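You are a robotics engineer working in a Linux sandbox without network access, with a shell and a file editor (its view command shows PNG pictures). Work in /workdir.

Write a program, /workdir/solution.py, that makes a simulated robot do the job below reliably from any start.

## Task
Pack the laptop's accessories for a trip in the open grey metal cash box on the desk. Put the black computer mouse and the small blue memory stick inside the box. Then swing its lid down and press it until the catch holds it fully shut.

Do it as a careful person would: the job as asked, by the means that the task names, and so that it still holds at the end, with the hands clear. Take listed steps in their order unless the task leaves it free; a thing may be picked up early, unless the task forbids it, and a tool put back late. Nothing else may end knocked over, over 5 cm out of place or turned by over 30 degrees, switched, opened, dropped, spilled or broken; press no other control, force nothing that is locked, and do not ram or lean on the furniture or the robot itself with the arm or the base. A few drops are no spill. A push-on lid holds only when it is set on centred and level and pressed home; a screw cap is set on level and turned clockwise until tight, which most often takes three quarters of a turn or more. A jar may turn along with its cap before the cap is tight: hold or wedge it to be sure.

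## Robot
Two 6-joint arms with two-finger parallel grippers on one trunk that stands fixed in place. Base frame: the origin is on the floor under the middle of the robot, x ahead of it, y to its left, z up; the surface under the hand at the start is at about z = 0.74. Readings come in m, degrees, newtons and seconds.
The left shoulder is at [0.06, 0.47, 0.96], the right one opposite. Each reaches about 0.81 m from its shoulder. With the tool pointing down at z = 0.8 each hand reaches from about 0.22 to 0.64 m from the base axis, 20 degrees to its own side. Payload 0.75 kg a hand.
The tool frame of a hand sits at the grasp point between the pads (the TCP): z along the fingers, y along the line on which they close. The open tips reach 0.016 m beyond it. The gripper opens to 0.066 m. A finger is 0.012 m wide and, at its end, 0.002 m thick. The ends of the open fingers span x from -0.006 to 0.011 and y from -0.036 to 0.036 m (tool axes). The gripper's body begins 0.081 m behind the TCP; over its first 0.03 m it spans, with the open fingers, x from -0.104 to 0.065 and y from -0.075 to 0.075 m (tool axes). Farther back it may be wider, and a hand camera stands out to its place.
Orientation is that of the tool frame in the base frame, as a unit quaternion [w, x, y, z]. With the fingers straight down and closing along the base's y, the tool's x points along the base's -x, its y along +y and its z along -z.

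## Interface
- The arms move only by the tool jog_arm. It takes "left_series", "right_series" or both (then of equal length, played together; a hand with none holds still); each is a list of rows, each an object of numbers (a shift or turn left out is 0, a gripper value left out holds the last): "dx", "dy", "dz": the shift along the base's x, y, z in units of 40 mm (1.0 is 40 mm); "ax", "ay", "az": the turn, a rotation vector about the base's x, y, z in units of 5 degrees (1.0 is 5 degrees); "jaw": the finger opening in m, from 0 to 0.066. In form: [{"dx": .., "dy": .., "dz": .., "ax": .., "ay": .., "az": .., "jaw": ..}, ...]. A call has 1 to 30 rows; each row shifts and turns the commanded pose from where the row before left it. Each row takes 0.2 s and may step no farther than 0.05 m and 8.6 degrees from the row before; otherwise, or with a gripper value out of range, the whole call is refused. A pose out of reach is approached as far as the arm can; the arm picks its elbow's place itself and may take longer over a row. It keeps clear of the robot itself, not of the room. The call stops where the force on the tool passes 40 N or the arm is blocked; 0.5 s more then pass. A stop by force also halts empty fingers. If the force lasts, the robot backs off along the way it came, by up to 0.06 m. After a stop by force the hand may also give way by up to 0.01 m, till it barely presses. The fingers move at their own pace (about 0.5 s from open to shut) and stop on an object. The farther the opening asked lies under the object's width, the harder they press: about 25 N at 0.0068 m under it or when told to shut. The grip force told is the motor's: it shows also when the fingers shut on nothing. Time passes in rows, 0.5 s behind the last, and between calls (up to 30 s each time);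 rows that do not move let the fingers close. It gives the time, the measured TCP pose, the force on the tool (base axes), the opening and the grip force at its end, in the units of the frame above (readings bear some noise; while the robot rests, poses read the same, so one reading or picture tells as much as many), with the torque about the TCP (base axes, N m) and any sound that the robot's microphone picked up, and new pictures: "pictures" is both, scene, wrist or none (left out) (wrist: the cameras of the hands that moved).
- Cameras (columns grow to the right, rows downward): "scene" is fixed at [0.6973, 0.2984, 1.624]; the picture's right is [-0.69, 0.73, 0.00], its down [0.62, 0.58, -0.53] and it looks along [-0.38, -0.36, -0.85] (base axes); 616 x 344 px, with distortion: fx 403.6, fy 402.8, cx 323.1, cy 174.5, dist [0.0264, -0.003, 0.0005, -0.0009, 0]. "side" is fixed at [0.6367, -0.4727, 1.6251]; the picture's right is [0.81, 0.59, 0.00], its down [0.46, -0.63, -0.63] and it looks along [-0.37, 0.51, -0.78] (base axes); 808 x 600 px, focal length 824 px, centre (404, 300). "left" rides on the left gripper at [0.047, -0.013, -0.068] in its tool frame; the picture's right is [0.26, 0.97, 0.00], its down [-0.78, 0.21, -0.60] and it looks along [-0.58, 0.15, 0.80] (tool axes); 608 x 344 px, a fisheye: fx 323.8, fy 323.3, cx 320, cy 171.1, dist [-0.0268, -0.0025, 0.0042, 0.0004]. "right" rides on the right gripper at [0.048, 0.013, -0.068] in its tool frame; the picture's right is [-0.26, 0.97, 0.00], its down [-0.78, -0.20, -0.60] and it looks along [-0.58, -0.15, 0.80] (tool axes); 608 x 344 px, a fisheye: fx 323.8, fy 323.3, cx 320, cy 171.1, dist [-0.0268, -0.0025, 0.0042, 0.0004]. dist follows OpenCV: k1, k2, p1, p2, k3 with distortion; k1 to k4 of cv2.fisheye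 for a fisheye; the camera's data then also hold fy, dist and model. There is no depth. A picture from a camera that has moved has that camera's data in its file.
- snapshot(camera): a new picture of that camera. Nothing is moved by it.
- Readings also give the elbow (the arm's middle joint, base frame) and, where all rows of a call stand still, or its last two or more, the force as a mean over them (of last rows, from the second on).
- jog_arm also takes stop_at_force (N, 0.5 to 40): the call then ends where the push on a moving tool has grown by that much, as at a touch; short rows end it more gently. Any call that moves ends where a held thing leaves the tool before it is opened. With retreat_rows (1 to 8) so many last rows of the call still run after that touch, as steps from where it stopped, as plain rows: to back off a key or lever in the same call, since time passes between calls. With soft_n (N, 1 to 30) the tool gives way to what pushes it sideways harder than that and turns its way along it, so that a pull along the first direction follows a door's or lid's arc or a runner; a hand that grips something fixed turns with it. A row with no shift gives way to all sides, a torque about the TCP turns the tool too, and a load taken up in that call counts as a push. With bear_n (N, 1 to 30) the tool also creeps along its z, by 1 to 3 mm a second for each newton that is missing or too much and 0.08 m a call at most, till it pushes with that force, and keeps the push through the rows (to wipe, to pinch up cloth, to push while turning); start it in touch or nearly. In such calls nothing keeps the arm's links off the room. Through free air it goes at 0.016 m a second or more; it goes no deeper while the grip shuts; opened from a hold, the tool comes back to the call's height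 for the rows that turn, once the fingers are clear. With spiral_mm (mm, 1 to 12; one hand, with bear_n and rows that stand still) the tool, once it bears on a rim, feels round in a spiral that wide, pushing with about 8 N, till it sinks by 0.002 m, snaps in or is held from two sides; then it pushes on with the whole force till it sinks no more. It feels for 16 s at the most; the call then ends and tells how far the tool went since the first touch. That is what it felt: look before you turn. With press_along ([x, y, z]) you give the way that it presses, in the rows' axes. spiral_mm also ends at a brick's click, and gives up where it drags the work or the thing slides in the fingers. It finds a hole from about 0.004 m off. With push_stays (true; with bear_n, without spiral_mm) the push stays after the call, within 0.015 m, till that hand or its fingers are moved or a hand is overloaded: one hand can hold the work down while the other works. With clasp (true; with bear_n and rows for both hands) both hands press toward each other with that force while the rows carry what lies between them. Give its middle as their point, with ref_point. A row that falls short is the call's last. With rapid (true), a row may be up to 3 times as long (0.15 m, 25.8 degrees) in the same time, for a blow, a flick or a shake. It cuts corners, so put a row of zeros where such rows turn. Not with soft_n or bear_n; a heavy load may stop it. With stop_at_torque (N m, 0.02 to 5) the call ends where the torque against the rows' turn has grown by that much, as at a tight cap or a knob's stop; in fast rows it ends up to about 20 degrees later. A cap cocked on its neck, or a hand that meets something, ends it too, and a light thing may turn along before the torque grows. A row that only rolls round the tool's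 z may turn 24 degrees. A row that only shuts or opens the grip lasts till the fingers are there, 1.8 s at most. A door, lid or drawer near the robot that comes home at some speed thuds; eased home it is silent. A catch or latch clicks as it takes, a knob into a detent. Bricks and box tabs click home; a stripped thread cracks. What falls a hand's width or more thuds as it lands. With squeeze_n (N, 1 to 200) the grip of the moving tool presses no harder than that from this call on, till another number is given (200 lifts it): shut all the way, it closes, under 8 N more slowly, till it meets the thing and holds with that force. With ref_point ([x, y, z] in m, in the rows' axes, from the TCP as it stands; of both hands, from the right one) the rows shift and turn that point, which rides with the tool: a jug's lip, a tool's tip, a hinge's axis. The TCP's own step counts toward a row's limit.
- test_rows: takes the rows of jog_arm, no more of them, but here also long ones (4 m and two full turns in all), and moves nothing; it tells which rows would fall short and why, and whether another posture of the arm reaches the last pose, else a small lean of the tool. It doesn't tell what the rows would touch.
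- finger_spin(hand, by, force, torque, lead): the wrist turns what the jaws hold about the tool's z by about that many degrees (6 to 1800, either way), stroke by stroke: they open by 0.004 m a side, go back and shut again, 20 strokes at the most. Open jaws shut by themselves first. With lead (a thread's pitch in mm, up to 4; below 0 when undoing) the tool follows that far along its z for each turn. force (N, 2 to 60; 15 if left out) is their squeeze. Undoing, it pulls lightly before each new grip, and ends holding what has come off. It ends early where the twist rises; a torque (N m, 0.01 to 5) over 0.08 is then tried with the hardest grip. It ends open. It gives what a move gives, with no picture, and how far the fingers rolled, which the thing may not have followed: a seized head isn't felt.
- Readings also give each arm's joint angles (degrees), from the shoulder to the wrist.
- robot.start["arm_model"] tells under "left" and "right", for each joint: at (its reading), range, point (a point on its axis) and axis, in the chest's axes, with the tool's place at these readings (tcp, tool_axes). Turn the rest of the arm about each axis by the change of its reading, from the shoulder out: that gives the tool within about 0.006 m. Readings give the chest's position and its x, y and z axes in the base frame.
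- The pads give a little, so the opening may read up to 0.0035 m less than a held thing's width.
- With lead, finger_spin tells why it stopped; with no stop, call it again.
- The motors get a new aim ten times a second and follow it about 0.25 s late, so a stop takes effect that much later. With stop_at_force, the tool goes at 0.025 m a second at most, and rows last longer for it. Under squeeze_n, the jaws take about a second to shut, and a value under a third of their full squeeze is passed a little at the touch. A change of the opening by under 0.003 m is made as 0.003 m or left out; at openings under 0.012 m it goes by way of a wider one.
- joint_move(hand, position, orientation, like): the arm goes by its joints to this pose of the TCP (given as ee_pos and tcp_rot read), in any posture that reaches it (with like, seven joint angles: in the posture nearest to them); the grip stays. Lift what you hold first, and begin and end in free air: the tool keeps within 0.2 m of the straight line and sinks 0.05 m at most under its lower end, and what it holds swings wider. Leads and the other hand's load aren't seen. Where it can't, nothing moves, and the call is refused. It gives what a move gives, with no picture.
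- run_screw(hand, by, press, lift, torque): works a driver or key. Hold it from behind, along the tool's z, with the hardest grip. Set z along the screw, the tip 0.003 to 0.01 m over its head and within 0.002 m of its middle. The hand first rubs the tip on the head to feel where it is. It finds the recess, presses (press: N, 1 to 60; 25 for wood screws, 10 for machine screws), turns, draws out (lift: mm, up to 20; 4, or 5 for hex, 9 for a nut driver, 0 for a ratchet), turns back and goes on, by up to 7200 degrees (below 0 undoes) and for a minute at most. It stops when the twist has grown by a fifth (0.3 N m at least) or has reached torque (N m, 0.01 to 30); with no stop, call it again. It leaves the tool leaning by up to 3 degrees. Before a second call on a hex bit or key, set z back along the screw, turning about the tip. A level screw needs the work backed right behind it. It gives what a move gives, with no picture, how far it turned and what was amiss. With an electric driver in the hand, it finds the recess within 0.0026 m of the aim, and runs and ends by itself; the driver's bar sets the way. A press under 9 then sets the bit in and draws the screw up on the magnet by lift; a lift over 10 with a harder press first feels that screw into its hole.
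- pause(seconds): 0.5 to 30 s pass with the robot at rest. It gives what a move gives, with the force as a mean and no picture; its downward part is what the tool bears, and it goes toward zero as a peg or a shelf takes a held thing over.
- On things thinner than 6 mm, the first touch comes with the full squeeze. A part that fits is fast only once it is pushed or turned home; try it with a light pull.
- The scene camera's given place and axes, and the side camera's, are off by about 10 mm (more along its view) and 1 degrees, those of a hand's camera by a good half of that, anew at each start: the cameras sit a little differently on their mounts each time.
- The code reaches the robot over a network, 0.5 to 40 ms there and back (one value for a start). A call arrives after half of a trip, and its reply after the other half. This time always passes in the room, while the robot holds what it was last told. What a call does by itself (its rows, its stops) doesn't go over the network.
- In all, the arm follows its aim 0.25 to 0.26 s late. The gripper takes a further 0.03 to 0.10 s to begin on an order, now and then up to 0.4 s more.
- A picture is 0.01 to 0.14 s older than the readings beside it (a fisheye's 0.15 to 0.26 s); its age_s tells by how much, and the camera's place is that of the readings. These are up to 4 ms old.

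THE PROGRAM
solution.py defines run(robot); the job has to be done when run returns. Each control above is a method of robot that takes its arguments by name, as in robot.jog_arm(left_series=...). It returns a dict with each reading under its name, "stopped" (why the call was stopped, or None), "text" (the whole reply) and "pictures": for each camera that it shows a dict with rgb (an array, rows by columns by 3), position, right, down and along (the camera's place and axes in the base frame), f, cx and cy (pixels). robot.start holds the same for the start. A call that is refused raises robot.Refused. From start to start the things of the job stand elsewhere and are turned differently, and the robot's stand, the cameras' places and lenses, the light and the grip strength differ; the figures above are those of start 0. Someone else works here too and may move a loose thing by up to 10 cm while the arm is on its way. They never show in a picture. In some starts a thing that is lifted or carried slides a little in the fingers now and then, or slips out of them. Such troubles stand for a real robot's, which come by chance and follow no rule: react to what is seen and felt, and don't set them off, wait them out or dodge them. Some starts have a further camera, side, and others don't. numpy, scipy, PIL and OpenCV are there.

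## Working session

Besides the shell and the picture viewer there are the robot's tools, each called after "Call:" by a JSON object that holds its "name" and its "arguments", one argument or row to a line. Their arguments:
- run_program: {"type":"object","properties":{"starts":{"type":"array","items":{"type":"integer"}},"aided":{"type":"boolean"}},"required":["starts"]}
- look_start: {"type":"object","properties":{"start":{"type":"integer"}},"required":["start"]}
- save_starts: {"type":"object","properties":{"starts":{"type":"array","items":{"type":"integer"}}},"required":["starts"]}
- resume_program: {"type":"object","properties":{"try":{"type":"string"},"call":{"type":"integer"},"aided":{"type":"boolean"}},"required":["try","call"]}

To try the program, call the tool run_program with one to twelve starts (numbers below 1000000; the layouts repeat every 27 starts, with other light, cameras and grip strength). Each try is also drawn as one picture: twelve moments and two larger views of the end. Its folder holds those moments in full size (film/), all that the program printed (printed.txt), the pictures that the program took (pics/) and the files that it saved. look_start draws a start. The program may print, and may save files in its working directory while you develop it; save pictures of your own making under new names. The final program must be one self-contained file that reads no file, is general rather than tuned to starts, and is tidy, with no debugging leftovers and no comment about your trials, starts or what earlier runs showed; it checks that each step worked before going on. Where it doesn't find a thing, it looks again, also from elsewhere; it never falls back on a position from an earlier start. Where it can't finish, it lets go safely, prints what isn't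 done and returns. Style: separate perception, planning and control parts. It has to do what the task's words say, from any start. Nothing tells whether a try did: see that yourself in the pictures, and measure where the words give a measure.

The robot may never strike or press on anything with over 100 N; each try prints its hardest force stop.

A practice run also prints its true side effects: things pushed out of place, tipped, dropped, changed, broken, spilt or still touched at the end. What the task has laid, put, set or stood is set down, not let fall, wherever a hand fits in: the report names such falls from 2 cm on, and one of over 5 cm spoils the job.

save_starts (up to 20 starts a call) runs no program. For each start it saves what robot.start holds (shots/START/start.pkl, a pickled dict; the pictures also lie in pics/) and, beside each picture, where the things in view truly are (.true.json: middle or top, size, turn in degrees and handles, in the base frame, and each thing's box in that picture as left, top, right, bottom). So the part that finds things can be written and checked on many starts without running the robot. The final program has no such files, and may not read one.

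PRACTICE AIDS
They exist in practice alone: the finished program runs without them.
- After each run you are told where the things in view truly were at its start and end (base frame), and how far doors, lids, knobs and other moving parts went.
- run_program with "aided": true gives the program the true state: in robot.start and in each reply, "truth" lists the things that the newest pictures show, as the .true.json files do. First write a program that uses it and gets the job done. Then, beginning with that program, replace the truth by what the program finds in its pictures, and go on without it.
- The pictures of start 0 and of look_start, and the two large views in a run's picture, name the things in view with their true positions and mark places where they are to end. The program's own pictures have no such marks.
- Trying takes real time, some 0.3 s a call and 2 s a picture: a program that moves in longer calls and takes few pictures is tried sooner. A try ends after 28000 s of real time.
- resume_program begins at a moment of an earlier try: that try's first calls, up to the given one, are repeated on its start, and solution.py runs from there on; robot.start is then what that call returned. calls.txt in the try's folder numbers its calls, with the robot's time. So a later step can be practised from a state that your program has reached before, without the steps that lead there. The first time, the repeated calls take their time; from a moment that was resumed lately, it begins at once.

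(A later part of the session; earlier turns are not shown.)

```bash
cd /workdir && ls && ls runs && wc -l dev/parts/*.py && cat runs/008_start3/dbg.txt
```

```text
dev
pics
runs
shots
solution.py
start0
003_start0
004_start0
005_start3
006_start1
006_start12
006_start6
007_start0
007_start10
007_start14
007_start2
007_start22
007_start24
007_start4
007_start5
007_start7
007_start9
008_start3
   19 dev/parts/00_head.py
  247 dev/parts/10_geom.py
  179 dev/parts/15_models.py
  201 dev/parts/20_views.py
  127 dev/parts/22_shapes.py
   66 dev/parts/24_things.py
   65 dev/parts/30_desk.py
  243 dev/parts/40_plan.py
  186 dev/parts/50_control.py
  420 dev/parts/60_job.py
 1753 total
[19] survey [ 0.347 -0.078  3.214] {'laptop': array([0.438, 0.366, 4.704]), 'mug': array([0.686, 0.142, 0.163]), 'phone stand': array([ 0.654, -0.023,  4.706]), 'computer mouse': array([0.401, 0.123, 1.658, 0.   ]), 'memory stick': array([0.236, 0.137, 2.567, 0.   ])} [(np.float64(1.0), array([-2.7, -0.2, -0.1])), (np.float64(1.0), array([1.6, 0.7, 2.3]))]
[19] computer mouse [0.401 0.123 1.658 0.   ] left [-8.  0.] 275
[23]   close [ -3.7 -10.6   0.5 -13.3] support 0.86
[31] computer mouse [0.469 0.122 1.626 0.   ] left [16.  0.] 93
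[36]   close [ -7.9  -7.4  -0.  -12. ] support 0.86
[39]   close [ -1.6  -0.5  -0.  -13.5] support 0.92
[41]   close [  0.6   0.3   0.1 -12.2] support 0.92
[47]    feel left 31.1 step 9.0 moved 5.1 trail 4.5 side [-1.2  0.5 -0.2] F [-10.9, 9.4, 4.9]
[48]    feel left 26.0 step 9.0 moved 8.1 trail 5.4 side [-0.3  1.1 -0.3] F [-8.3, 7.2, 5.5]
[49]    feel left 17.9 step 9.0 moved 9.0 trail 5.4 side [ 0.1  0.6 -0.2] F [-8.6, 5.6, 5.3]
[50]    feel left 8.9 step 3.0 moved 3.4 trail 5.0 side [ 0.3 -0.5  0.1] F [-12.4, 9.1, 4.8]
[51]    feel left 5.5 step 3.0 moved 3.1 trail 4.9 side [-0.1 -0.6  0.2] F [-11.4, 10.0, 5.0]
[52]    feel left 2.4 step 3.0 moved 0.5 trail 7.4 side [-1.   0.3 -0.1] F [-14.0, 12.6, 10.1]
[53]    feel left 1.9 step 3.0 moved 0.1 trail 10.3 side [-1.3  0.6 -0.2] F [-15.1, 14.3, 14.4]
[54]    feel left 1.8 step 3.0 moved 0.2 trail 13.2 side [-2.4  1.5 -0.5] F [-17.7, 16.7, 15.9]
[54]   touch short 1.6
[55]    back left 4.9 trail 0.1 F [5.0, -2.2, 0.5]
[56]    back left 4.9 trail -4.8 F [9.8, -8.1, -3.0]
[57]    back left 4.7 trail -9.5 F [12.2, -10.2, -6.3]
[58]    back left 3.0 trail -12.5 F [12.5, -10.8, -8.8]
[59]    back left 0.5 trail -13.0 F [12.8, -10.9, -9.8]
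[60]   grip 0.0588
[61]  to [ 3.020e-01 -7.900e-02  7.403e+00  4.000e-03] in box
[65]   box check (array([-0.4, -0.7, -0.2]), array([0.77, 0.74]))
[67]    feel left 74.0 step 9.0 moved 7.9 trail -0.4 side [ 1.2  0.8 -0. ] F [-6.7, 12.5, 2.0]
[68]    feel left 66.1 step 9.0 moved 5.9 trail 2.7 side [-1.   2.1 -0. ] F [1.4, -3.9, 4.0]
[69]    feel left 60.2 step 9.0 moved 10.0 trail 1.7 side [-0.3 -0.3 -0. ] F [1.3, -2.8, 4.3]
[70]    feel left 50.2 step 9.0 moved 7.6 trail 3.1 side [-1.  -0.1 -0. ] F [2.5, -3.3, 4.1]
[71]    feel left 42.6 step 9.0 moved 8.8 trail 3.3 side [-0.5 -0.5 -0. ] F [2.8, -3.0, 3.9]
[72]    feel left 33.8 step 9.0 moved 10.6 trail 1.7 side [ 0.4 -0.3 -0. ] F [2.5, -2.8, 4.4]
[73]    feel left 23.2 step 9.0 moved 7.1 trail 3.6 side [ 0.3  0.1 -0. ] F [2.0, -3.0, 4.4]
[74]    feel left 16.1 step 9.0 moved 11.2 trail 1.4 side [ 1.8 -1.6 -0. ] F [-2.9, 5.3, 4.9]
[75]    feel left 4.9 step 3.0 moved 2.4 trail 2.0 side [ 2.3 -0.9 -0. ] F [-4.3, 8.5, 4.5]
[76]    feel left 2.5 step 3.0 moved 4.6 trail 0.4 side [0.9 0.8 0. ] F [-11.8, 22.4, 3.4]
[77]    feel left -2.1 step 3.0 moved 1.4 trail 2.0 side [0.6 0.9 0. ] F [-12.0, 20.0, 5.9]
[78]    feel left -3.5 step 3.0 moved -0.1 trail 5.1 side [-1.1  3.3  0. ] F [1.0, -5.8, 5.9]
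[79]    feel left -3.4 step 3.0 moved 1.1 trail 7.0 side [-1.   3.4  0. ] F [9.4, -18.8, 9.5]
[79]   rests short -4.5 0.0588
[80]    back left 0.0 trail 0.0 F [5.5, -14.5, 1.9]
[83]   close [-4.6 -5.8  3.7 -9.6] support 0.89
[83] memory stick [0.236 0.137 2.567 0.   ] left [24.  0.] 327
[88]   close [-0.3 -4.6  0.2 -5.6] support 1.00
[92]   close [-1.9  0.1 -0.6 -6.6] support 1.00
[94]   close [ 1.2 -0.9 -0.1 -5.6] support 1.00
[95]    feel left 35.4 step 9.0 moved 8.7 trail 6.9 side [ 0.4 -0.4 -0.2] F [2.5, -2.3, 5.1]
[96]    feel left 26.7 step 9.0 moved 9.5 trail 6.4 side [ 0.1 -1.5 -0.4] F [1.5, -1.9, 5.8]
[97]    feel left 17.2 step 9.0 moved 9.1 trail 6.2 side [-0.6  0.   0.2] F [2.9, -2.2, 5.6]
[98]    feel left 8.0 step 3.0 moved 4.9 trail 4.3 side [ 0.7  0.9 -0.1] F [0.2, 1.7, 4.9]
[99]    feel left 3.1 step 3.0 moved 1.0 trail 6.3 side [0.4 1.5 0.2] F [3.5, -3.4, 6.3]
[100]    feel left 2.1 step 3.0 moved 0.1 trail 9.3 side [0.3 1.5 0.3] F [8.2, -10.6, 13.0]
[101]    feel left 2.0 step 3.0 moved 0.1 trail 12.2 side [0.4 1.4 0.2] F [8.1, -12.6, 16.2]
[101]   touch short 2.0
[102]    back left 1.9 trail 0.1 F [-3.1, 3.8, 1.6]
[103]    back left 1.8 trail -1.8 F [-6.2, 9.5, 0.1]
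[104]    back left -1.0 trail -1.0 F [-6.5, 9.6, 0.1]
[105]   grip 0.0169
[106]  to [ 3.920e-01 -7.300e-02  7.927e+00  4.000e-03] in box
[111]   box check (array([-1.6, -1.3, -0.1]), array([0.72, 0.72, 0.44]))
[113]    feel left 75.2 step 9.0 moved 4.9 trail 3.2 side [-1.3  2.9 -0. ] F [0.9, -1.7, 5.4]
[114]    feel left 70.3 step 9.0 moved 8.6 trail 3.6 side [-0.3  0.5 -0. ] F [2.4, -3.7, 4.4]
[115]    feel left 61.7 step 9.0 moved 9.4 trail 3.2 side [-0.2 -0.4 -0. ] F [1.8, -3.3, 5.3]
[116]    feel left 52.3 step 9.0 moved 12.6 trail -0.4 side [ 1.  -2.8 -0. ] F [-9.9, 14.9, 4.2]
[117]    feel left 39.7 step 9.0 moved 6.5 trail 2.1 side [-1.1  0.3 -0. ] F [-3.3, 5.0, 4.4]
[118]    feel left 33.2 step 9.0 moved 11.0 trail 0.1 side [-0.8 -0.2 -0. ] F [-7.7, 9.7, 3.9]
[119]    feel left 22.2 step 9.0 moved 6.8 trail 2.3 side [-1.3  0.7 -0. ] F [0.0, 0.9, 4.3]
[120]    feel left 15.4 step 8.4 moved 8.9 trail 1.7 side [-0.7  0.8 -0. ] F [-2.0, 1.8, 5.2]
[121]    feel left 6.5 step 3.0 moved 2.1 trail 2.6 side [-0.6  0.3 -0. ] F [1.6, -4.4, 3.9]
[122]    feel left 4.4 step 3.0 moved 1.5 trail 4.1 side [-0.6  0.2 -0. ] F [3.1, -3.6, 5.3]
[123]    feel left 2.9 step 3.0 moved 3.5 trail 3.6 side [0.1 0.1 0. ] F [0.6, 1.0, 5.9]
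[124]    feel left -0.6 step 3.0 moved 0.0 trail 6.6 side [0.2 1.7 0. ] F [1.5, -1.6, 5.6]
[125]    feel left -0.6 step 3.0 moved 0.2 trail 9.4 side [0.3 2.  0. ] F [3.2, -4.5, 8.9]
[126]    feel left -0.8 step 3.0 moved 0.0 trail 12.4 side [0.2 2.  0. ] F [-11.6, 15.7, 9.5]
[126]   rests short -0.8 0.0169
[127]    back left 0.1 trail -0.1 F [4.6, -6.5, 2.1]
[130]   close [-0.6  0.2  1.  -1.8] support 1.00
[137]   box check (array([-1. , -0.6,  0. ]), array([0.66, 0.75, 0.75]))
[141] plan_swing right [ 0.361 -0.281  0.948] [ 0.    0.41 -0.91]
[146]   box check (array([0.2, 0. , 0. ]), array([0.77, 0.44]))
[148]   swung 1 [ 4.  6. -1.]
[148] plan_press right [ 0.34  -0.018  0.881] [ 0.  0. -1.]
[152]   box check (array([-1.1,  2. , -0.2]), array([0.56, 0.62]))
[154]    feel left 49.9 step 9.0 moved 6.6 trail 2.1 side [-1.1 -2.1  0. ] F [-1.2, -1.9, 4.3]
[155]    feel left 43.3 step 9.0 moved 7.6 trail 3.5 side [-1.8 -3.6  0. ] F [3.5, 5.3, 6.2]
[156]    feel left 35.7 step 9.0 moved 12.0 trail 0.5 side [0.5 0.2 0. ] F [3.8, 7.1, 4.4]
[157]    feel left 23.7 step 9.0 moved 6.4 trail 3.1 side [0.1 0.1 0. ] F [3.5, 4.9, 5.6]
[158]    feel left 17.3 step 9.0 moved 9.1 trail 3.0 side [0.3 0.1 0. ] F [3.4, 5.7, 6.5]
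[159]    feel left 8.2 step 3.0 moved 1.7 trail 4.3 side [0.3 0.2 0. ] F [-6.6, -12.2, 3.7]
[160]    feel left 6.5 step 3.0 moved 0.1 trail 7.2 side [0.5 0.4 0. ] F [-10.2, -17.3, 6.8]
[161]    feel left 6.4 step 3.0 moved 0.0 trail 10.2 side [0.4 0.4 0. ] F [-14.1, -21.9, 10.3]
[163]   pressed 1 6.5 [-0.5, -1.4, 25.5]
[164]    back left 49.9 trail 0.1 F [-11.8, -20.4, 0.1]
[165]    back left 21.6 trail -21.5 F [-2.4, -2.8, -9.1]
[166]    back left 0.4 trail -21.9 F [-2.6, -3.2, -9.2]
[171]   lid [array([0.59, 0.57, 0.65]), array([0.37, 0.38])]
[171] PRINT Done: the mouse and the memory stick are in the box and its lid is shut.
```

```bash
cd /workdir && cat dev/parts/00_head.py dev/parts/10_geom.py dev/parts/15_models.py dev/parts/20_views.py
```

```text
"""Pack the mouse and the memory stick into the cash box and shut its lid.

Parts: geometry (cameras, arm model), perception (fitting shapes to pictures),
planning (grasps, places, paths), control (moving the arms) and the job itself.
Lengths are in metres and angles in radians unless a name says otherwise.
"""
import copy
from collections import namedtuple

import cv2
import numpy as np
from scipy import ndimage
from scipy.spatial.transform import Rotation

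DESK_Z = 0.74
HANDS = ("left", "right")
UP = np.array([0.0, 0.0, 1.0])
DEG = np.pi / 180
DBG = lambda *a: None


# =============================================================================
# Geometry
# =============================================================================

def turn(vector):
    """Rotation matrix (or matrices) of a rotation vector."""
    vector = np.asarray(vector, float)
    return Rotation.from_rotvec(vector.reshape(-1, 3)).as_matrix().reshape(vector.shape + (3,))


def turn_about(axis, angle):
    """Rotation matrix (or matrices) about coordinate axis 0, 1 or 2."""
    i, j = (axis + 1) % 3, (axis + 2) % 3
    R = np.zeros(np.shape(angle) + (3, 3))
    R[..., axis, axis] = 1
    R[..., i, i] = R[..., j, j] = np.cos(angle)
    R[..., j, i] = np.sin(angle)
    R[..., i, j] = -R[..., j, i]
    return R


def turn_vector(matrix):
    return Rotation.from_matrix(matrix).as_rotvec()


def unit(vectors):
    return vectors / (np.linalg.norm(vectors, axis=-1, keepdims=True) + 1e-12)


def wrap(angle, period=2 * np.pi):
    return (angle + period / 2) % period - period / 2


def grid(*axes):
    """All combinations of the axes' values, one to a row."""
    return np.stack(np.meshgrid(*axes, indexing="ij"), -1).reshape(-1, len(axes))


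def placed(points, spot):
    """Points of a thing's own frame in the base frame; spot is (x, y, yaw) on the desk."""
    spot = np.asarray(spot, float)
    origin = np.concatenate([spot[..., :2], np.full(spot.shape[:-1] + (1,), DESK_Z)], -1)
    return points @ np.swapaxes(turn_about(2, spot[..., 2]), -1, -2) + origin[..., None, :]


def unplaced(points, spot):
    """Points of the base frame in the frame of a thing that stands at spot."""
    return (points - [spot[0], spot[1], DESK_Z]) @ turn_about(2, spot[2])


class Pose(namedtuple("Pose", "p R")):
    """Place and orientation of a tool; p and R may hold many poses along their first axes."""

    def shifted(self, shift):
        return Pose(self.p + shift, self.R)

    def pick(self, index):
        return Pose(self.p[index], self.R[index])

    def carry(self, points):
        return points @ np.swapaxes(self.R, -1, -2) + self.p[..., None, :]


class Blocks(namedtuple("Blocks", "centres axes halves roundings")):
    """Rounded rectangular solids."""

    @classmethod
    def spanning(cls, point, *ranges, rounding=0.0015):
        """The block that point(a, b, c) sweeps over three ranges."""
        ranges = np.array(ranges, float)
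        middle = ranges.mean(1)
        axes = np.column_stack([point(*(middle + step)) - point(*middle) for step in np.eye(3)])
        return cls(point(*middle)[None], axes[None], np.ptp(ranges, axis=1)[None] / 2, np.array([rounding]))

    @classmethod
    def joined(cls, parts):
        return cls(*map(np.concatenate, zip(*parts)))

    def at(self, spot):
        return Blocks(placed(self.centres, spot), turn_about(2, spot[2]) @ self.axes, self.halves, self.roundings)

    def distance(self, points):
        flat = points.reshape(-1, 3).T.astype(np.float32)
        nearest = np.ones(flat.shape[1], np.float32)
        for centre, axes, half, rounding in zip(*(np.float32(part) for part in self)):
            beyond = np.abs(axes.T @ flat - (centre @ axes)[:, None]) - half[:, None]
            outside = np.sqrt(np.sum(np.maximum(beyond, 0) ** 2, 0))
            nearest = np.minimum(nearest, outside + np.minimum(beyond.max(0), 0) - rounding)
        return nearest.reshape(points.shape[:-1])

    def hide(self, points, eyes):
        """Whether a block lies between each point and its eye."""
        start = np.einsum("...ki,kij->...kj", points[..., None, :] - self.centres, self.axes)
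        way = np.einsum("...i,kij->...kj", eyes - points, self.axes) + 1e-12
        reach = (self.halves + self.roundings[:, None] / 2) / np.abs(way)
        enter, leave = np.max(-start / way - reach, -1), np.min(-start / way + reach, -1)
        return np.any((enter < leave) & (leave > 0) & (enter < 1), -1)


class Camera:
    """A lens at a place; the columns of axes are its right, down and viewing directions.

    Its errors are reckoned as a turn about its pivot and a shift.
    """

    def __init__(self, data):
        self.position = self.pivot = np.array(data["position"], float)
        u, _, vt = np.linalg.svd(np.column_stack([data["right"], data["down"], data["along"]]))
        self.axes = u @ vt
        self.focal = np.array([data["f"], data.get("fy", data["f"])])
        self.centre = np.array([data["cx"], data["cy"]])
        self.fisheye = data.get("model") == "fisheye"
        self.dist = np.zeros(5)
        if data.get("dist") is not None:
            self.dist[:len(data["dist"])] = data["dist"]
        self.size = np.array(data["rgb"].shape[1::-1])

    def at(self, position, axes, pivot):
        other = copy.copy(self)
        other.position, other.axes, other.pivot = position, axes, pivot
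        return other

    def nudged(self, change):
        """The camera turned by change[:3] and shifted by change[3:]; change may hold many."""
        R, pivot = turn(change[..., :3]), self.pivot + change[..., 3:]
        return self.at(pivot + R @ (self.position - self.pivot), R @ self.axes, pivot)

    def _bend(self, angle):
        k, t = self.dist, angle * angle
        return angle * (1 + t * (k[0] + t * (k[1] + t * (k[2] + t * k[3]))))

    def project_own(self, points):
        """Pixels of points given in the camera's own axes."""
        x, y, z = points[..., 0], points[..., 1], points[..., 2]
        if self.fisheye:
            r = np.hypot(x, y) + 1e-9
            scale = self._bend(np.minimum(np.arctan2(r, z), 1.6)) / r
            u, v = x * scale, y * scale
        else:
            k, z = self.dist, np.maximum(z, 1e-3)
            u, v = np.clip(x / z, -2, 2), np.clip(y / z, -2, 2)
            r2 = u * u + v * v
            scale = 1 + r2 * (k[0] + r2 * (k[1] + r2 * k[4]))
            u, v = (u * scale + 2 * k[2] * u * v + k[3] * (r2 + 2 * u * u),
                    v * scale + 2 * k[3] * u * v + k[2] * (r2 + 2 * v * v))
        return np.stack([u, v], -1) * self.focal + self.centre

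    def project(self, points):
        position = self.position[:, None] if self.position.ndim > 1 else self.position
        return self.project_own((points - position) @ self.axes)

    def rays(self, pixels):
        """Unit directions, in the base frame, in which the pixels look."""
        flat = (np.asarray(pixels, float) - self.centre) / self.focal
        guess = flat
        for _ in range(6):
            if self.fisheye:
                angle = np.linalg.norm(guess, axis=-1, keepdims=True) + 1e-9
                own = np.concatenate([guess * np.sin(angle) / angle, np.cos(angle)], -1)
            else:
                own = np.concatenate([guess, np.ones_like(guess[..., :1])], -1)
            guess = guess + flat - (self.project_own(own) - self.centre) / self.focal
        return unit(own) @ self.axes.T

    def on_level(self, pixels, z):
        """Where the pixels' rays meet the level z (far off if they never do)."""
        rays = self.rays(pixels)
        return self.position + rays * ((z - self.position[2]) / np.minimum(rays[..., 2:], -1e-3))

    def shows(self, pixels, margin=0):
        return np.all((pixels >= margin) & (pixels <= self.size - 1 - margin), axis=-1)


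class ArmModel:
    """Closed-form kinematics of one arm, elbow up and wrist bent downward.

    Joints: azimuth, rise of the upper arm, rise of the forearm, forearm roll,
    wrist bend and tool roll. The hand is truly turned by tilt, a rotation vector
    in the arm's plane of work, from where its motors read it.
    """
    TOOL_AXES = np.array([[0.0, 0.0, 1.0], [0.0, 1.0, 0.0], [-1.0, 0.0, 0.0]])

    def __init__(self, model, chest):
        points = np.array(model["point"]) + chest
        shoulder, elbow, wrist = points[1], points[3], points[5]
        self.shoulder = shoulder
        self.upper = np.linalg.norm(elbow - shoulder)
        self.fore = np.linalg.norm(wrist - elbow)
        self.hand = np.linalg.norm(np.array(model["tcp"]) + chest - wrist)
        rise = np.arcsin((elbow - shoulder)[2] / self.upper)
        self.lowest_rise = rise - (model["range"][1][1] - model["at"][1]) * DEG
        self.most_bend = model["range"][5][1] * DEG
        self.most_roll = model["range"][6][1] * DEG
        self.tilt = np.zeros(3)

    def heading(self, position):
        offset = position - self.shoulder
        return turn_about(2, np.arctan2(offset[..., 1], offset[..., 0]))

    def _tilted(self, pose, tilt):
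        heading = self.heading(pose.p)
        return Pose(pose.p, heading @ turn(tilt) @ np.swapaxes(heading, -1, -2) @ pose.R)

    def as_true(self, reading):
        return self._tilted(reading, self.tilt)

    def as_read(self, pose):
        return self._tilted(pose, -self.tilt)

    def _forearm_axes(self, azimuth, rise):
        return turn_about(2, azimuth) @ turn_about(1, -rise)

    def joints(self, pose):
        pose = self.as_read(pose)
        offset = pose.p - self.hand * pose.R[..., 2] - self.shoulder
        span = np.clip(np.linalg.norm(offset, axis=-1), 0.05, None)
        azimuth = np.arctan2(offset[..., 1], offset[..., 0])
        rise = np.arcsin(np.clip(offset[..., 2] / span, -1, 1))
        a, b = self.upper, self.fore
        upper = rise + np.arccos(np.clip((a * a + span * span - b * b) / (2 * a * span), -1, 1))
        fore = rise - np.arccos(np.clip((b * b + span * span - a * a) / (2 * b * span), -1, 1))
        m = np.swapaxes(self._forearm_axes(azimuth, fore), -1, -2) @ pose.R @ self.TOOL_AXES.T
        return np.stack([azimuth, upper, fore, np.arctan2(m[..., 1, 0], -m[..., 2, 0]),
                         np.arccos(np.clip(m[..., 0, 0], -1, 1)),
                         np.arctan2(m[..., 0, 1], m[..., 0, 2])], -1)

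    def elbow_and_wrist(self, joints):
        elbow = self.shoulder + self.upper * self._forearm_axes(joints[..., 0], joints[..., 1])[..., 0]
        return elbow, elbow + self.fore * self._forearm_axes(joints[..., 0], joints[..., 2])[..., 0]

    def pose(self, joints):
        R = (self._forearm_axes(joints[..., 0], joints[..., 2]) @ turn_about(0, joints[..., 3])
             @ turn_about(1, joints[..., 4]) @ turn_about(0, joints[..., 5]) @ self.TOOL_AXES)
        return self.as_true(Pose(self.elbow_and_wrist(joints)[1] + self.hand * R[..., 2], R))

    def slack(self, joints):
        """The angle that is left before the first joint limit or singular posture."""
        elbow_bend = joints[..., 1] - joints[..., 2]
        return np.min([joints[..., 1] - self.lowest_rise,
                       (elbow_bend - 14 * DEG) / 2,
                       150 * DEG - elbow_bend,
                       110 * DEG - np.abs(joints[..., 3]),
                       joints[..., 4] - 12 * DEG,
                       self.most_bend - joints[..., 4],
                       (self.most_roll - np.abs(joints[..., 5])) / 3], axis=0)


# =============================================================================
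# Models of the hand and of the things on the desk
# =============================================================================

TIP = np.array([0.0025, 0.0, 0.016])  # the point between the fingertips, in the tool frame
FULL_OPEN = 0.066
# Spheres (x, y, z, radius) in the tool frame; a finger's y counts from its inner face.
FINGER = np.array([[0.0027, 0.001, 0.012, 0.004], [0.001, 0.005, 0.000, 0.008], [0.0, 0.009, -0.016, 0.012],
                   [-0.002, 0.014, -0.036, 0.018], [-0.003, 0.016, -0.062, 0.023]])
PALM = np.array([[x, y, -0.100, 0.021] for x in (-0.017, 0.017) for y in (-0.057, -0.02, 0.02, 0.057)]
                + [[0.047, 0, -0.076, 0.026], [-0.081, 0, -0.103, 0.028], [-0.081, 0, -0.126, 0.028],
                   [-0.045, 0, -0.125, 0.025], [0, 0, -0.15, 0.042], [0, 0, -0.2, 0.04]])

BOX_HALF_LENGTH, BOX_FRONT, BOX_BACK = 0.1237, -0.0843, 0.0812  # box frame: x along the hinge, y toward it
BOX_RIM, BOX_FLOOR = 0.053, 0.004
LID_OPEN, LID_LENGTH, LID_THICK = 105 * DEG, 0.1683, 0.0212


def hand_spheres(opening):
    """The spheres of a hand, the two fingertips first."""
    finger = FINGER + [0, opening / 2, 0, 0]
    return np.concatenate([np.stack([finger, finger * [1, -1, 1, 1]], 1).reshape(-1, 4), PALM])


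def arm_spheres(model, joints, spheres):
    """Centres and radii of the given spheres of the tool frame and of the forearm."""
    elbow, wrist = model.elbow_and_wrist(joints)
    forearm = wrist[..., None, :] + np.linspace(0.17, 1, 6)[:, None] * (elbow - wrist)[..., None, :]
    return (np.concatenate([model.pose(joints).carry(spheres[:, :3]), forearm], -2),
            np.r_[spheres[:, 3], [0.038] * 6])


def upright(x, y, z):
    return np.stack(np.broadcast_arrays(x, y, z), -1)


def hinged(pivot_y, pivot_z, angle):
    """Maps (along the hinge, out from it, through the leaf) of a lid into its thing's frame."""
    return lambda along, out, through: upright(along, pivot_y - out * np.cos(angle) + through * np.sin(angle),
                                               pivot_z + out * np.sin(angle) + through * np.cos(angle))


def box_lid(angle):
    return hinged(0.086, 0.054, angle)


def rectangle(point, half, low, high, level, trim=0.012):
    """The four sides, short of their corners, of a rectangle mapped by point(a, b, level)."""
    return ([(point(-half + trim, b, level), point(half - trim, b, level)) for b in (low, high)]
            + [(point(a, low + trim, level), point(a, high - trim, level)) for a in (-half, half)])


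def tray(point, half, low, high, bottom, rim, inset=0.002):
    """The bottom and the four walls of a tray mapped by point(a, b, c), just within its edges."""
    half, low, high = half - inset, low + inset, high - inset
    bottom, rim = np.array([bottom, rim]) + np.sign(rim - bottom) * inset * np.array([1, -1])
    return ([Blocks.spanning(point, (a, a), (low, high), (bottom, rim)) for a in (-half, half)]
            + [Blocks.spanning(point, (-half, half), (b, b), (bottom, rim)) for b in (low, high)]
            + [Blocks.spanning(point, (-half, half), (low, high), (bottom, bottom))])


class Shape:
    """A thing that is known by its edges: points on them, what hides them and what must not be touched.

    search gives the steps, in place and in degrees of yaw, at which it is looked for.
    """

    def __init__(self, name, edges, hiding, bulk, footprint, search, spacing=0.011):
        points, tangents = [], []
        for start, end in np.array(edges, float):
< truncated lines 339-364 >
...Shape("cash box", edges, body + tray(lid, half, 0.0024, LID_LENGTH, LID_THICK, -0.002, 0.003),
                 body[:4] + [slab, handle], (half, BOX_BACK), (0.02, 10))


def laptop_shape():
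    half, depth, top, screen = 0.172, 0.12, 0.016, hinged(0.121, 0.021, 113 * DEG)
    edges = (rectangle(upright, half, -depth, depth, top) + rectangle(upright, 0.15, -0.037, 0.083, top)
             + rectangle(upright, 0.05, -0.111, -0.051, top) + rectangle(screen, half, 0, 0.24, 0)[1:])
    leaf = Blocks.spanning(screen, (0.003 - half, half - 0.003), (0, 0.237), (0.002, 0.002))
    bulk = [Blocks.spanning(upright, (-half, half), (-depth, depth), (0, top), rounding=0.002),
            Blocks.spanning(screen, (-half, half), (0, 0.24), (0, 0.006), rounding=0.008)]
    return Shape("laptop", edges, [leaf], bulk, (half, depth), (0.03, 10), spacing=0.016)


def mug_shape():
    radius, rim = 0.043, 0.095
    around = np.linspace(0, 2 * np.pi, 25)
    ring = upright(radius * np.cos(around), radius * np.sin(around), rim)
    pens = Blocks.spanning(upright, (0, 0), (0, 0), (0.02, 0.135), rounding=0.035)
    cup = Blocks.spanning(upright, (-0.012, 0.012), (-0.012, 0.012), (0, 0.065), rounding=0.042)
    return Shape("mug", list(zip(ring, ring[1:])), [Blocks.spanning(upright, (-0.02, 0.02), (-0.02, 0.02), (0, 0.08))],
                 [pens, cup], (0.03, 0.03), (0.01, 360), spacing=0.012)


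def stand_shape():
    half, profile = 0.033, [(-0.029, 0.002), (0.048, 0.002), (-0.012, 0.085), (-0.052, 0.056)]
    edges = [(upright(-half, *corner), upright(half, *corner)) for corner in profile]
    plates = []
    for start, end in zip(profile, profile[1:]):
        edges += [(upright(side, *start), upright(side, *end)) for side in (-half, half)]
        run, rise = np.subtract(end, start)
        plates.append(Blocks.spanning(hinged(*start, np.arctan2(rise, -run)), (0.003 - half, half - 0.003),
                                      (0.003, np.hypot(run, rise) - 0.003), (0, 0)))
    bulk = Blocks.spanning(upright, (-half, half), (-0.05, 0.05), (0, 0.086), rounding=0.005)
    return Shape("phone stand", edges, plates, [bulk], (half, 0.03), (0.015, 24))


OPEN_BOX, SHUT_BOX = box_shape(LID_OPEN), box_shape(0.0)
BYSTANDERS = (laptop_shape(), mug_shape(), stand_shape())


class Thing:
    """A small convex thing that is known by its outline; its frame has x along its length.

    shade turns a colour picture into one in which the thing is dark.
    """

    def __init__(self, name, half, squareness, shade, reach, opening, grip_height):
        self.name, self.half, self.shade = name, np.array(half), shade
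        self.opening, self.grip_height = opening, grip_height
        around, up = grid(np.arange(0, 360, 5), np.arange(-85, 86, 5)).T * DEG
        ball = upright(np.cos(around) * np.cos(up), np.sin(around) * np.cos(up), np.sin(up))
        self.surface = np.sign(ball) * np.abs(ball) ** (2 / np.array(squareness)) * half + [0, 0, half[2]]
        self.bulk = Blocks.spanning(upright, (half[1] - reach, reach - half[1]), (0, 0), (0, 2 * half[2] - half[1]),
                                    rounding=half[1])
        self.spheres = np.array([[x, 0, half[2], half[1]] for x in np.linspace(-1, 1, 3) * (reach - half[1])])

    def outline(self, camera, state, count=48):
        """Points of the thing's own frame on its outline, and its outward normals in the picture.

        state is x, y, yaw and the height of its underside over the desk.
        """
        pixels = camera.project(self.lying(self.surface, state))
        corners = cv2.convexHull(pixels.astype(np.float32), returnPoints=False)[:, 0]
        corners = np.r_[corners, corners[0]]
        sides = np.diff(pixels[corners], axis=0)
        length = np.r_[0, np.cumsum(np.linalg.norm(sides, axis=1))]
        at = np.interp((np.arange(count) + 0.5) / count * length[-1], length, np.arange(len(corners)))
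        side, share = at.astype(int), at[:, None] % 1
        points = (1 - share) * self.surface[corners[side]] + share * self.surface[corners[side + 1]]
        return points, unit(sides[side, ::-1] * [1, -1])

    @staticmethod
    def lying(points, state):
        return placed(points, state[:3]) + state[3] * UP


MOUSE = Thing("computer mouse", (0.0525, 0.030, 0.017), (2, 2, 2), lambda rgb: rgb.mean(2),
              reach=0.0525, opening=FULL_OPEN, grip_height=0.004)
STICK = Thing("memory stick", (0.019, 0.009, 0.0045), (12, 12, 4),
              lambda rgb: 120 * np.minimum((rgb[..., 0] + 12) / (rgb[..., 2] + 12), 1),
              reach=0.031, opening=0.036, grip_height=0.001)


# =============================================================================
# Perception: pictures, edges and the hand cameras
# =============================================================================

def sample(image, pixels, smooth=True):
    """Values of an image at pixels of any shape; zero outside the image."""
    flat = pixels.reshape(-1, 2).astype(np.float32)
    padded = np.resize(flat, (len(flat) // 1024 + 1, 1024, 2)) if len(flat) else np.zeros((1, 1, 2), np.float32)
    values = cv2.remap(image, padded, None, cv2.INTER_LINEAR if smooth else cv2.INTER_NEAREST)
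    return values.reshape((-1,) + image.shape[2:])[:len(flat)].reshape(pixels.shape[:-1] + image.shape[2:])


def normals_in_picture(camera, points, tangents):
    """Pixels of points on edges, and the edges' unit normals there."""
    pixels = camera.project(points)
    along = unit(camera.project(points + 0.001 * tangents) - pixels)
    return pixels, np.stack([-along[..., 1], along[..., 0]], -1)


def robust_fit(residuals, start, prior, spread, steps=3):
    """Gauss-Newton fit that discounts residuals beyond 1; returns parameters and covariance."""
    x = np.array(start, float)
    information = np.diag(1 / spread ** 2) if np.ndim(spread) == 1 else np.linalg.inv(spread)
    for _ in range(steps):
        r = residuals(x)
        jacobian = np.stack([(residuals(x + step) - r) / 1e-5 for step in np.eye(len(x)) * 1e-5], -1)
        weighted = jacobian.T / (1 + r * r)
        normal = weighted @ jacobian + information
        x -= np.linalg.solve(normal, weighted @ r + information @ (x - prior))
    return x, np.linalg.inv(normal)


def dark_rim(grey, pixels, outward, reach):
    """Near each pixel, the sharpest step from dark to bright along its outward normal.

    Returns the steps' pixels and whether each is a clear one.
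    """
    offsets = np.arange(-reach - 2, reach + 2.1, 0.5)
    line = pixels[:, None] + offsets[:, None] * outward[:, None]
    values = sample(grey, line)
    inside, outside = values[:, :-8], values[:, 8:]
    rise = values[:, 6:-2] - values[:, 2:-6]
    contrast = (outside - inside) / (outside + inside + 15)
    best = np.argmax(rise * np.clip(contrast, 0, 0.4) * np.exp(-0.5 * (offsets[4:-4] / reach) ** 2), 1)
    rows = np.arange(len(pixels))
    return line[rows, best + 4], (contrast[rows, best] > 0.2) & (inside[rows, best] > 0)


def finger_edges(opening, back):
    """Outline of both fingers as a hand camera sees it: points, tangents and outward directions."""
    points, tangents, outward = [], [], []
    across = np.linspace(0.0013, 0.0072, 8)
    for side in (-1, 1):
        mirror = np.array([1, side, 1])
        for start, way, lengths, out in (
                ([-0.0022, 0, TIP[2]], [-0.354, 0.098, -1], back[::-1], [-1, 0, 0]),
                ([-0.0022, 0, TIP[2]], [1, 0, 0], across, [0, -1, 0]),
                ([0.0076, 0.0021, TIP[2]], [0.204, 0.426, -1], back, [1, 1, 0])):
            points.append((np.add(start, [0, opening / 2, 0]) + np.outer(lengths, way)) * mirror)
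            tangents.append(np.tile(way * mirror, (len(lengths), 1)))
            outward.append(np.tile(out * mirror, (len(lengths), 1)))
    return np.concatenate(points), unit(np.concatenate(tangents)), np.concatenate(outward)


class HandEye:
    """Where a hand's camera sits on the tool, measured on the outline of the open fingers."""
    SPREAD = np.array([0.008] * 3 + [0.005] * 3)

    def __init__(self, data, pose):
        given = Camera(data)
        position = (given.position - pose.p) @ pose.R
        self.nominal = given.at(position, pose.R.T @ given.axes, position)
        self.change = np.zeros(6)
        self.support = 0.0
        self.brightest = np.zeros(data["rgb"].shape[:2], np.float32)

    @property
    def mount(self):
        return self.nominal.nudged(self.change)

    def camera(self, pose):
        return self.mount.at(pose.p + pose.R @ self.mount.position, pose.R @ self.mount.axes, pose.p)

    def learn(self, rgb):
        """Adds a picture with empty, fully open fingers; only they are dark in all of these."""
        self.brightest = np.maximum(self.brightest, cv2.GaussianBlur(rgb.mean(2, dtype=np.float32), (0, 0), 0.7))
        points, tangents, outward = finger_edges(FULL_OPEN, np.linspace(0.002, 0.04, 14))
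        trials = [self._fit(change, points, tangents, outward)
                  for change in [self.change] + self._guesses(points, tangents, outward)]
        self.support, self.change = max(trials, key=lambda trial: trial[0])

    def _outline(self, camera, points, tangents, outward):
        pixels, normals = normals_in_picture(camera, points, tangents)
        facing = np.sum((camera.project(points + 0.001 * outward) - pixels) * normals, -1, keepdims=True)
        return pixels, normals * np.sign(facing)

    def _guesses(self, points, tangents, outward):
        if self.support > 0.9:
            return []
        shifts = grid(*[np.arange(-0.014, 0.0141, 0.00175)] * 3)
        pixels, normals = self._outline(self.nominal, points - shifts[:, None], tangents, outward)
        bright, dark = (sample(self.brightest, pixels + side * normals) for side in (5, -5))
        score = np.clip((bright - dark) / (bright + dark + 15), -0.2, 0.5).mean(1)
        return [np.r_[0, 0, 0, shifts[i]] for i in np.argsort(-score)[:3]]

    def _fit(self, change, points, tangents, outward):
        for reach in (9, 6, 4, 3):
            pixels, normals = self._outline(self.nominal.nudged(change), points, tangents, outward)
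            found, clear = dark_rim(self.brightest, pixels, normals, reach)

            def misses(x):
                return np.sum((self.nominal.nudged(x).project(points) - found) * normals, -1)[clear]
            change, _ = robust_fit(lambda x: misses(x) * 4 / reach, change, np.zeros(6), self.SPREAD)
        return np.sum(np.abs(misses(change)) < 1) / len(points), change

    def finger_mask(self, opening):
        """The part of the picture that the fingers hide, with a margin."""
        mask = np.zeros(self.brightest.shape, np.uint8)
        outline = self.mount.project(finger_edges(opening, np.linspace(0.001, 0.085, 24))[0])
        for finger in np.split(outline, 2):
            cv2.fillPoly(mask, [np.round(finger).astype(np.int32)], 1)
        margin = 9 if self.support > 0.5 else 31
        return cv2.dilate(mask, cv2.getStructuringElement(cv2.MORPH_ELLIPSE, (margin, margin)))


class View:
    """A picture with its camera, how far off that camera may be, and what is derived from it."""
    DIRECTIONS = 8

    def __init__(self, source, rgb, camera, spread, hidden):
        self.source, self.camera = source, camera
        self.spread = np.repeat(spread, 3)
        self.seen = 1 - hidden
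        self.rgb = cv2.GaussianBlur(rgb.astype(np.float32), (0, 0), 0.8)
        self.grey = self.rgb.mean(2) + 0.01
        tone = np.sqrt(self.rgb + 4)
        self.slopes = [cv2.Sobel(tone, -1, 1, 0) / 8, cv2.Sobel(tone, -1, 0, 1) / 8]
        self._edge_maps = {}

    def sees(self, pixels):
        return sample(self.seen, pixels, smooth=False) > 0

    def pixels_per_metre(self, point):
        return self.camera.focal[0] / np.linalg.norm(point - self.camera.position)

    def doubt(self, point):
        """About how far off this view may place a point."""
        return self.spread[3] + self.spread[0] * np.linalg.norm(point - self.camera.pivot)

    @staticmethod
    def _edge_strength(slope_x, slope_y, normals):
        across = np.linalg.norm(slope_x * normals[..., :1] + slope_y * normals[..., 1:], axis=-1)
        along = np.linalg.norm(slope_y * normals[..., :1] - slope_x * normals[..., 1:], axis=-1)
        return np.maximum(across - 1.5 * along, 0)

    def edge_near(self, pixels, normals, reach):
        """How well an edge with these normals runs within reach of the pixels (about 0 to 1)."""
        size = 2 * int(reach) + 1
        if size not in self._edge_maps:
            maps = []
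            for angle in np.arange(self.DIRECTIONS) * np.pi / self.DIRECTIONS:
                strength = self._edge_strength(*self.slopes, np.float32([np.cos(angle), np.sin(angle)]))
                strength = cv2.blur(strength / (strength + 0.4), (3, 3)) * self.seen
                maps.append(cv2.blur(cv2.dilate(strength, np.ones((size, size))), (size, size)))
            maps = np.array(maps)
            self._edge_maps[size] = (maps - 0.7 * maps.mean(0)) * self.seen
        direction = np.round(np.arctan2(normals[..., 1], normals[..., 0]) * self.DIRECTIONS / np.pi)
        column, row = np.moveaxis(np.clip(pixels + 0.5, 0, self.camera.size - 1).astype(int), -1, 0)
        return self._edge_maps[size][direction.astype(int) % self.DIRECTIONS, row, column] * self.camera.shows(pixels)

    def edge_along(self, pixels, normals, reach):
        """The most fitting edge on each normal: its pixel and a weight (0 where there is none)."""
        offsets = np.arange(-reach, reach + 0.1, 0.5)
        line = pixels[:, None] + offsets[:, None] * normals[:, None]
        strength = self._edge_strength(*(sample(slope, line) for slope in self.slopes), normals[:, None])
        strength *= self.sees(line) & (strength > 0.1)
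        peak = np.zeros(strength.shape, bool)
        peak[:, 1:-1] = (strength[:, 1:-1] >= strength[:, :-2]) & (strength[:, 1:-1] > strength[:, 2:])
        weight = peak * strength / (strength + 0.4)
        rows, best = np.arange(len(pixels)), np.argmax(weight * np.exp(-(offsets / reach) ** 2), 1)
        return line[rows, best], weight[rows, best]


def mask_spheres(mask, camera, centres, radii):
    """Marks where the camera sees these spheres."""
    for centre, radius in zip(centres, radii):
        depth = (centre - camera.position) @ camera.axes[:, 2]
        if depth > radius:
            pixel = np.round(camera.project(centre)).astype(int).tolist()
            cv2.circle(mask, pixel, int(camera.focal[0] * radius / depth), 1, -1)


def mask_blocks(mask, camera, blocks):
    """Marks where the camera sees these blocks."""
    for centre, axes, half, rounding in zip(*blocks):
        points = centre + (grid(*[np.linspace(-1, 1, 4)] * 3) * (half + rounding)) @ axes.T
        pixels = camera.project(points[unit(points - camera.position) @ camera.axes[:, 2] > 0.3])
        if len(pixels):
            cv2.fillConvexPoly(mask, cv2.convexHull(np.round(pixels).astype(np.int32)), 1)
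```

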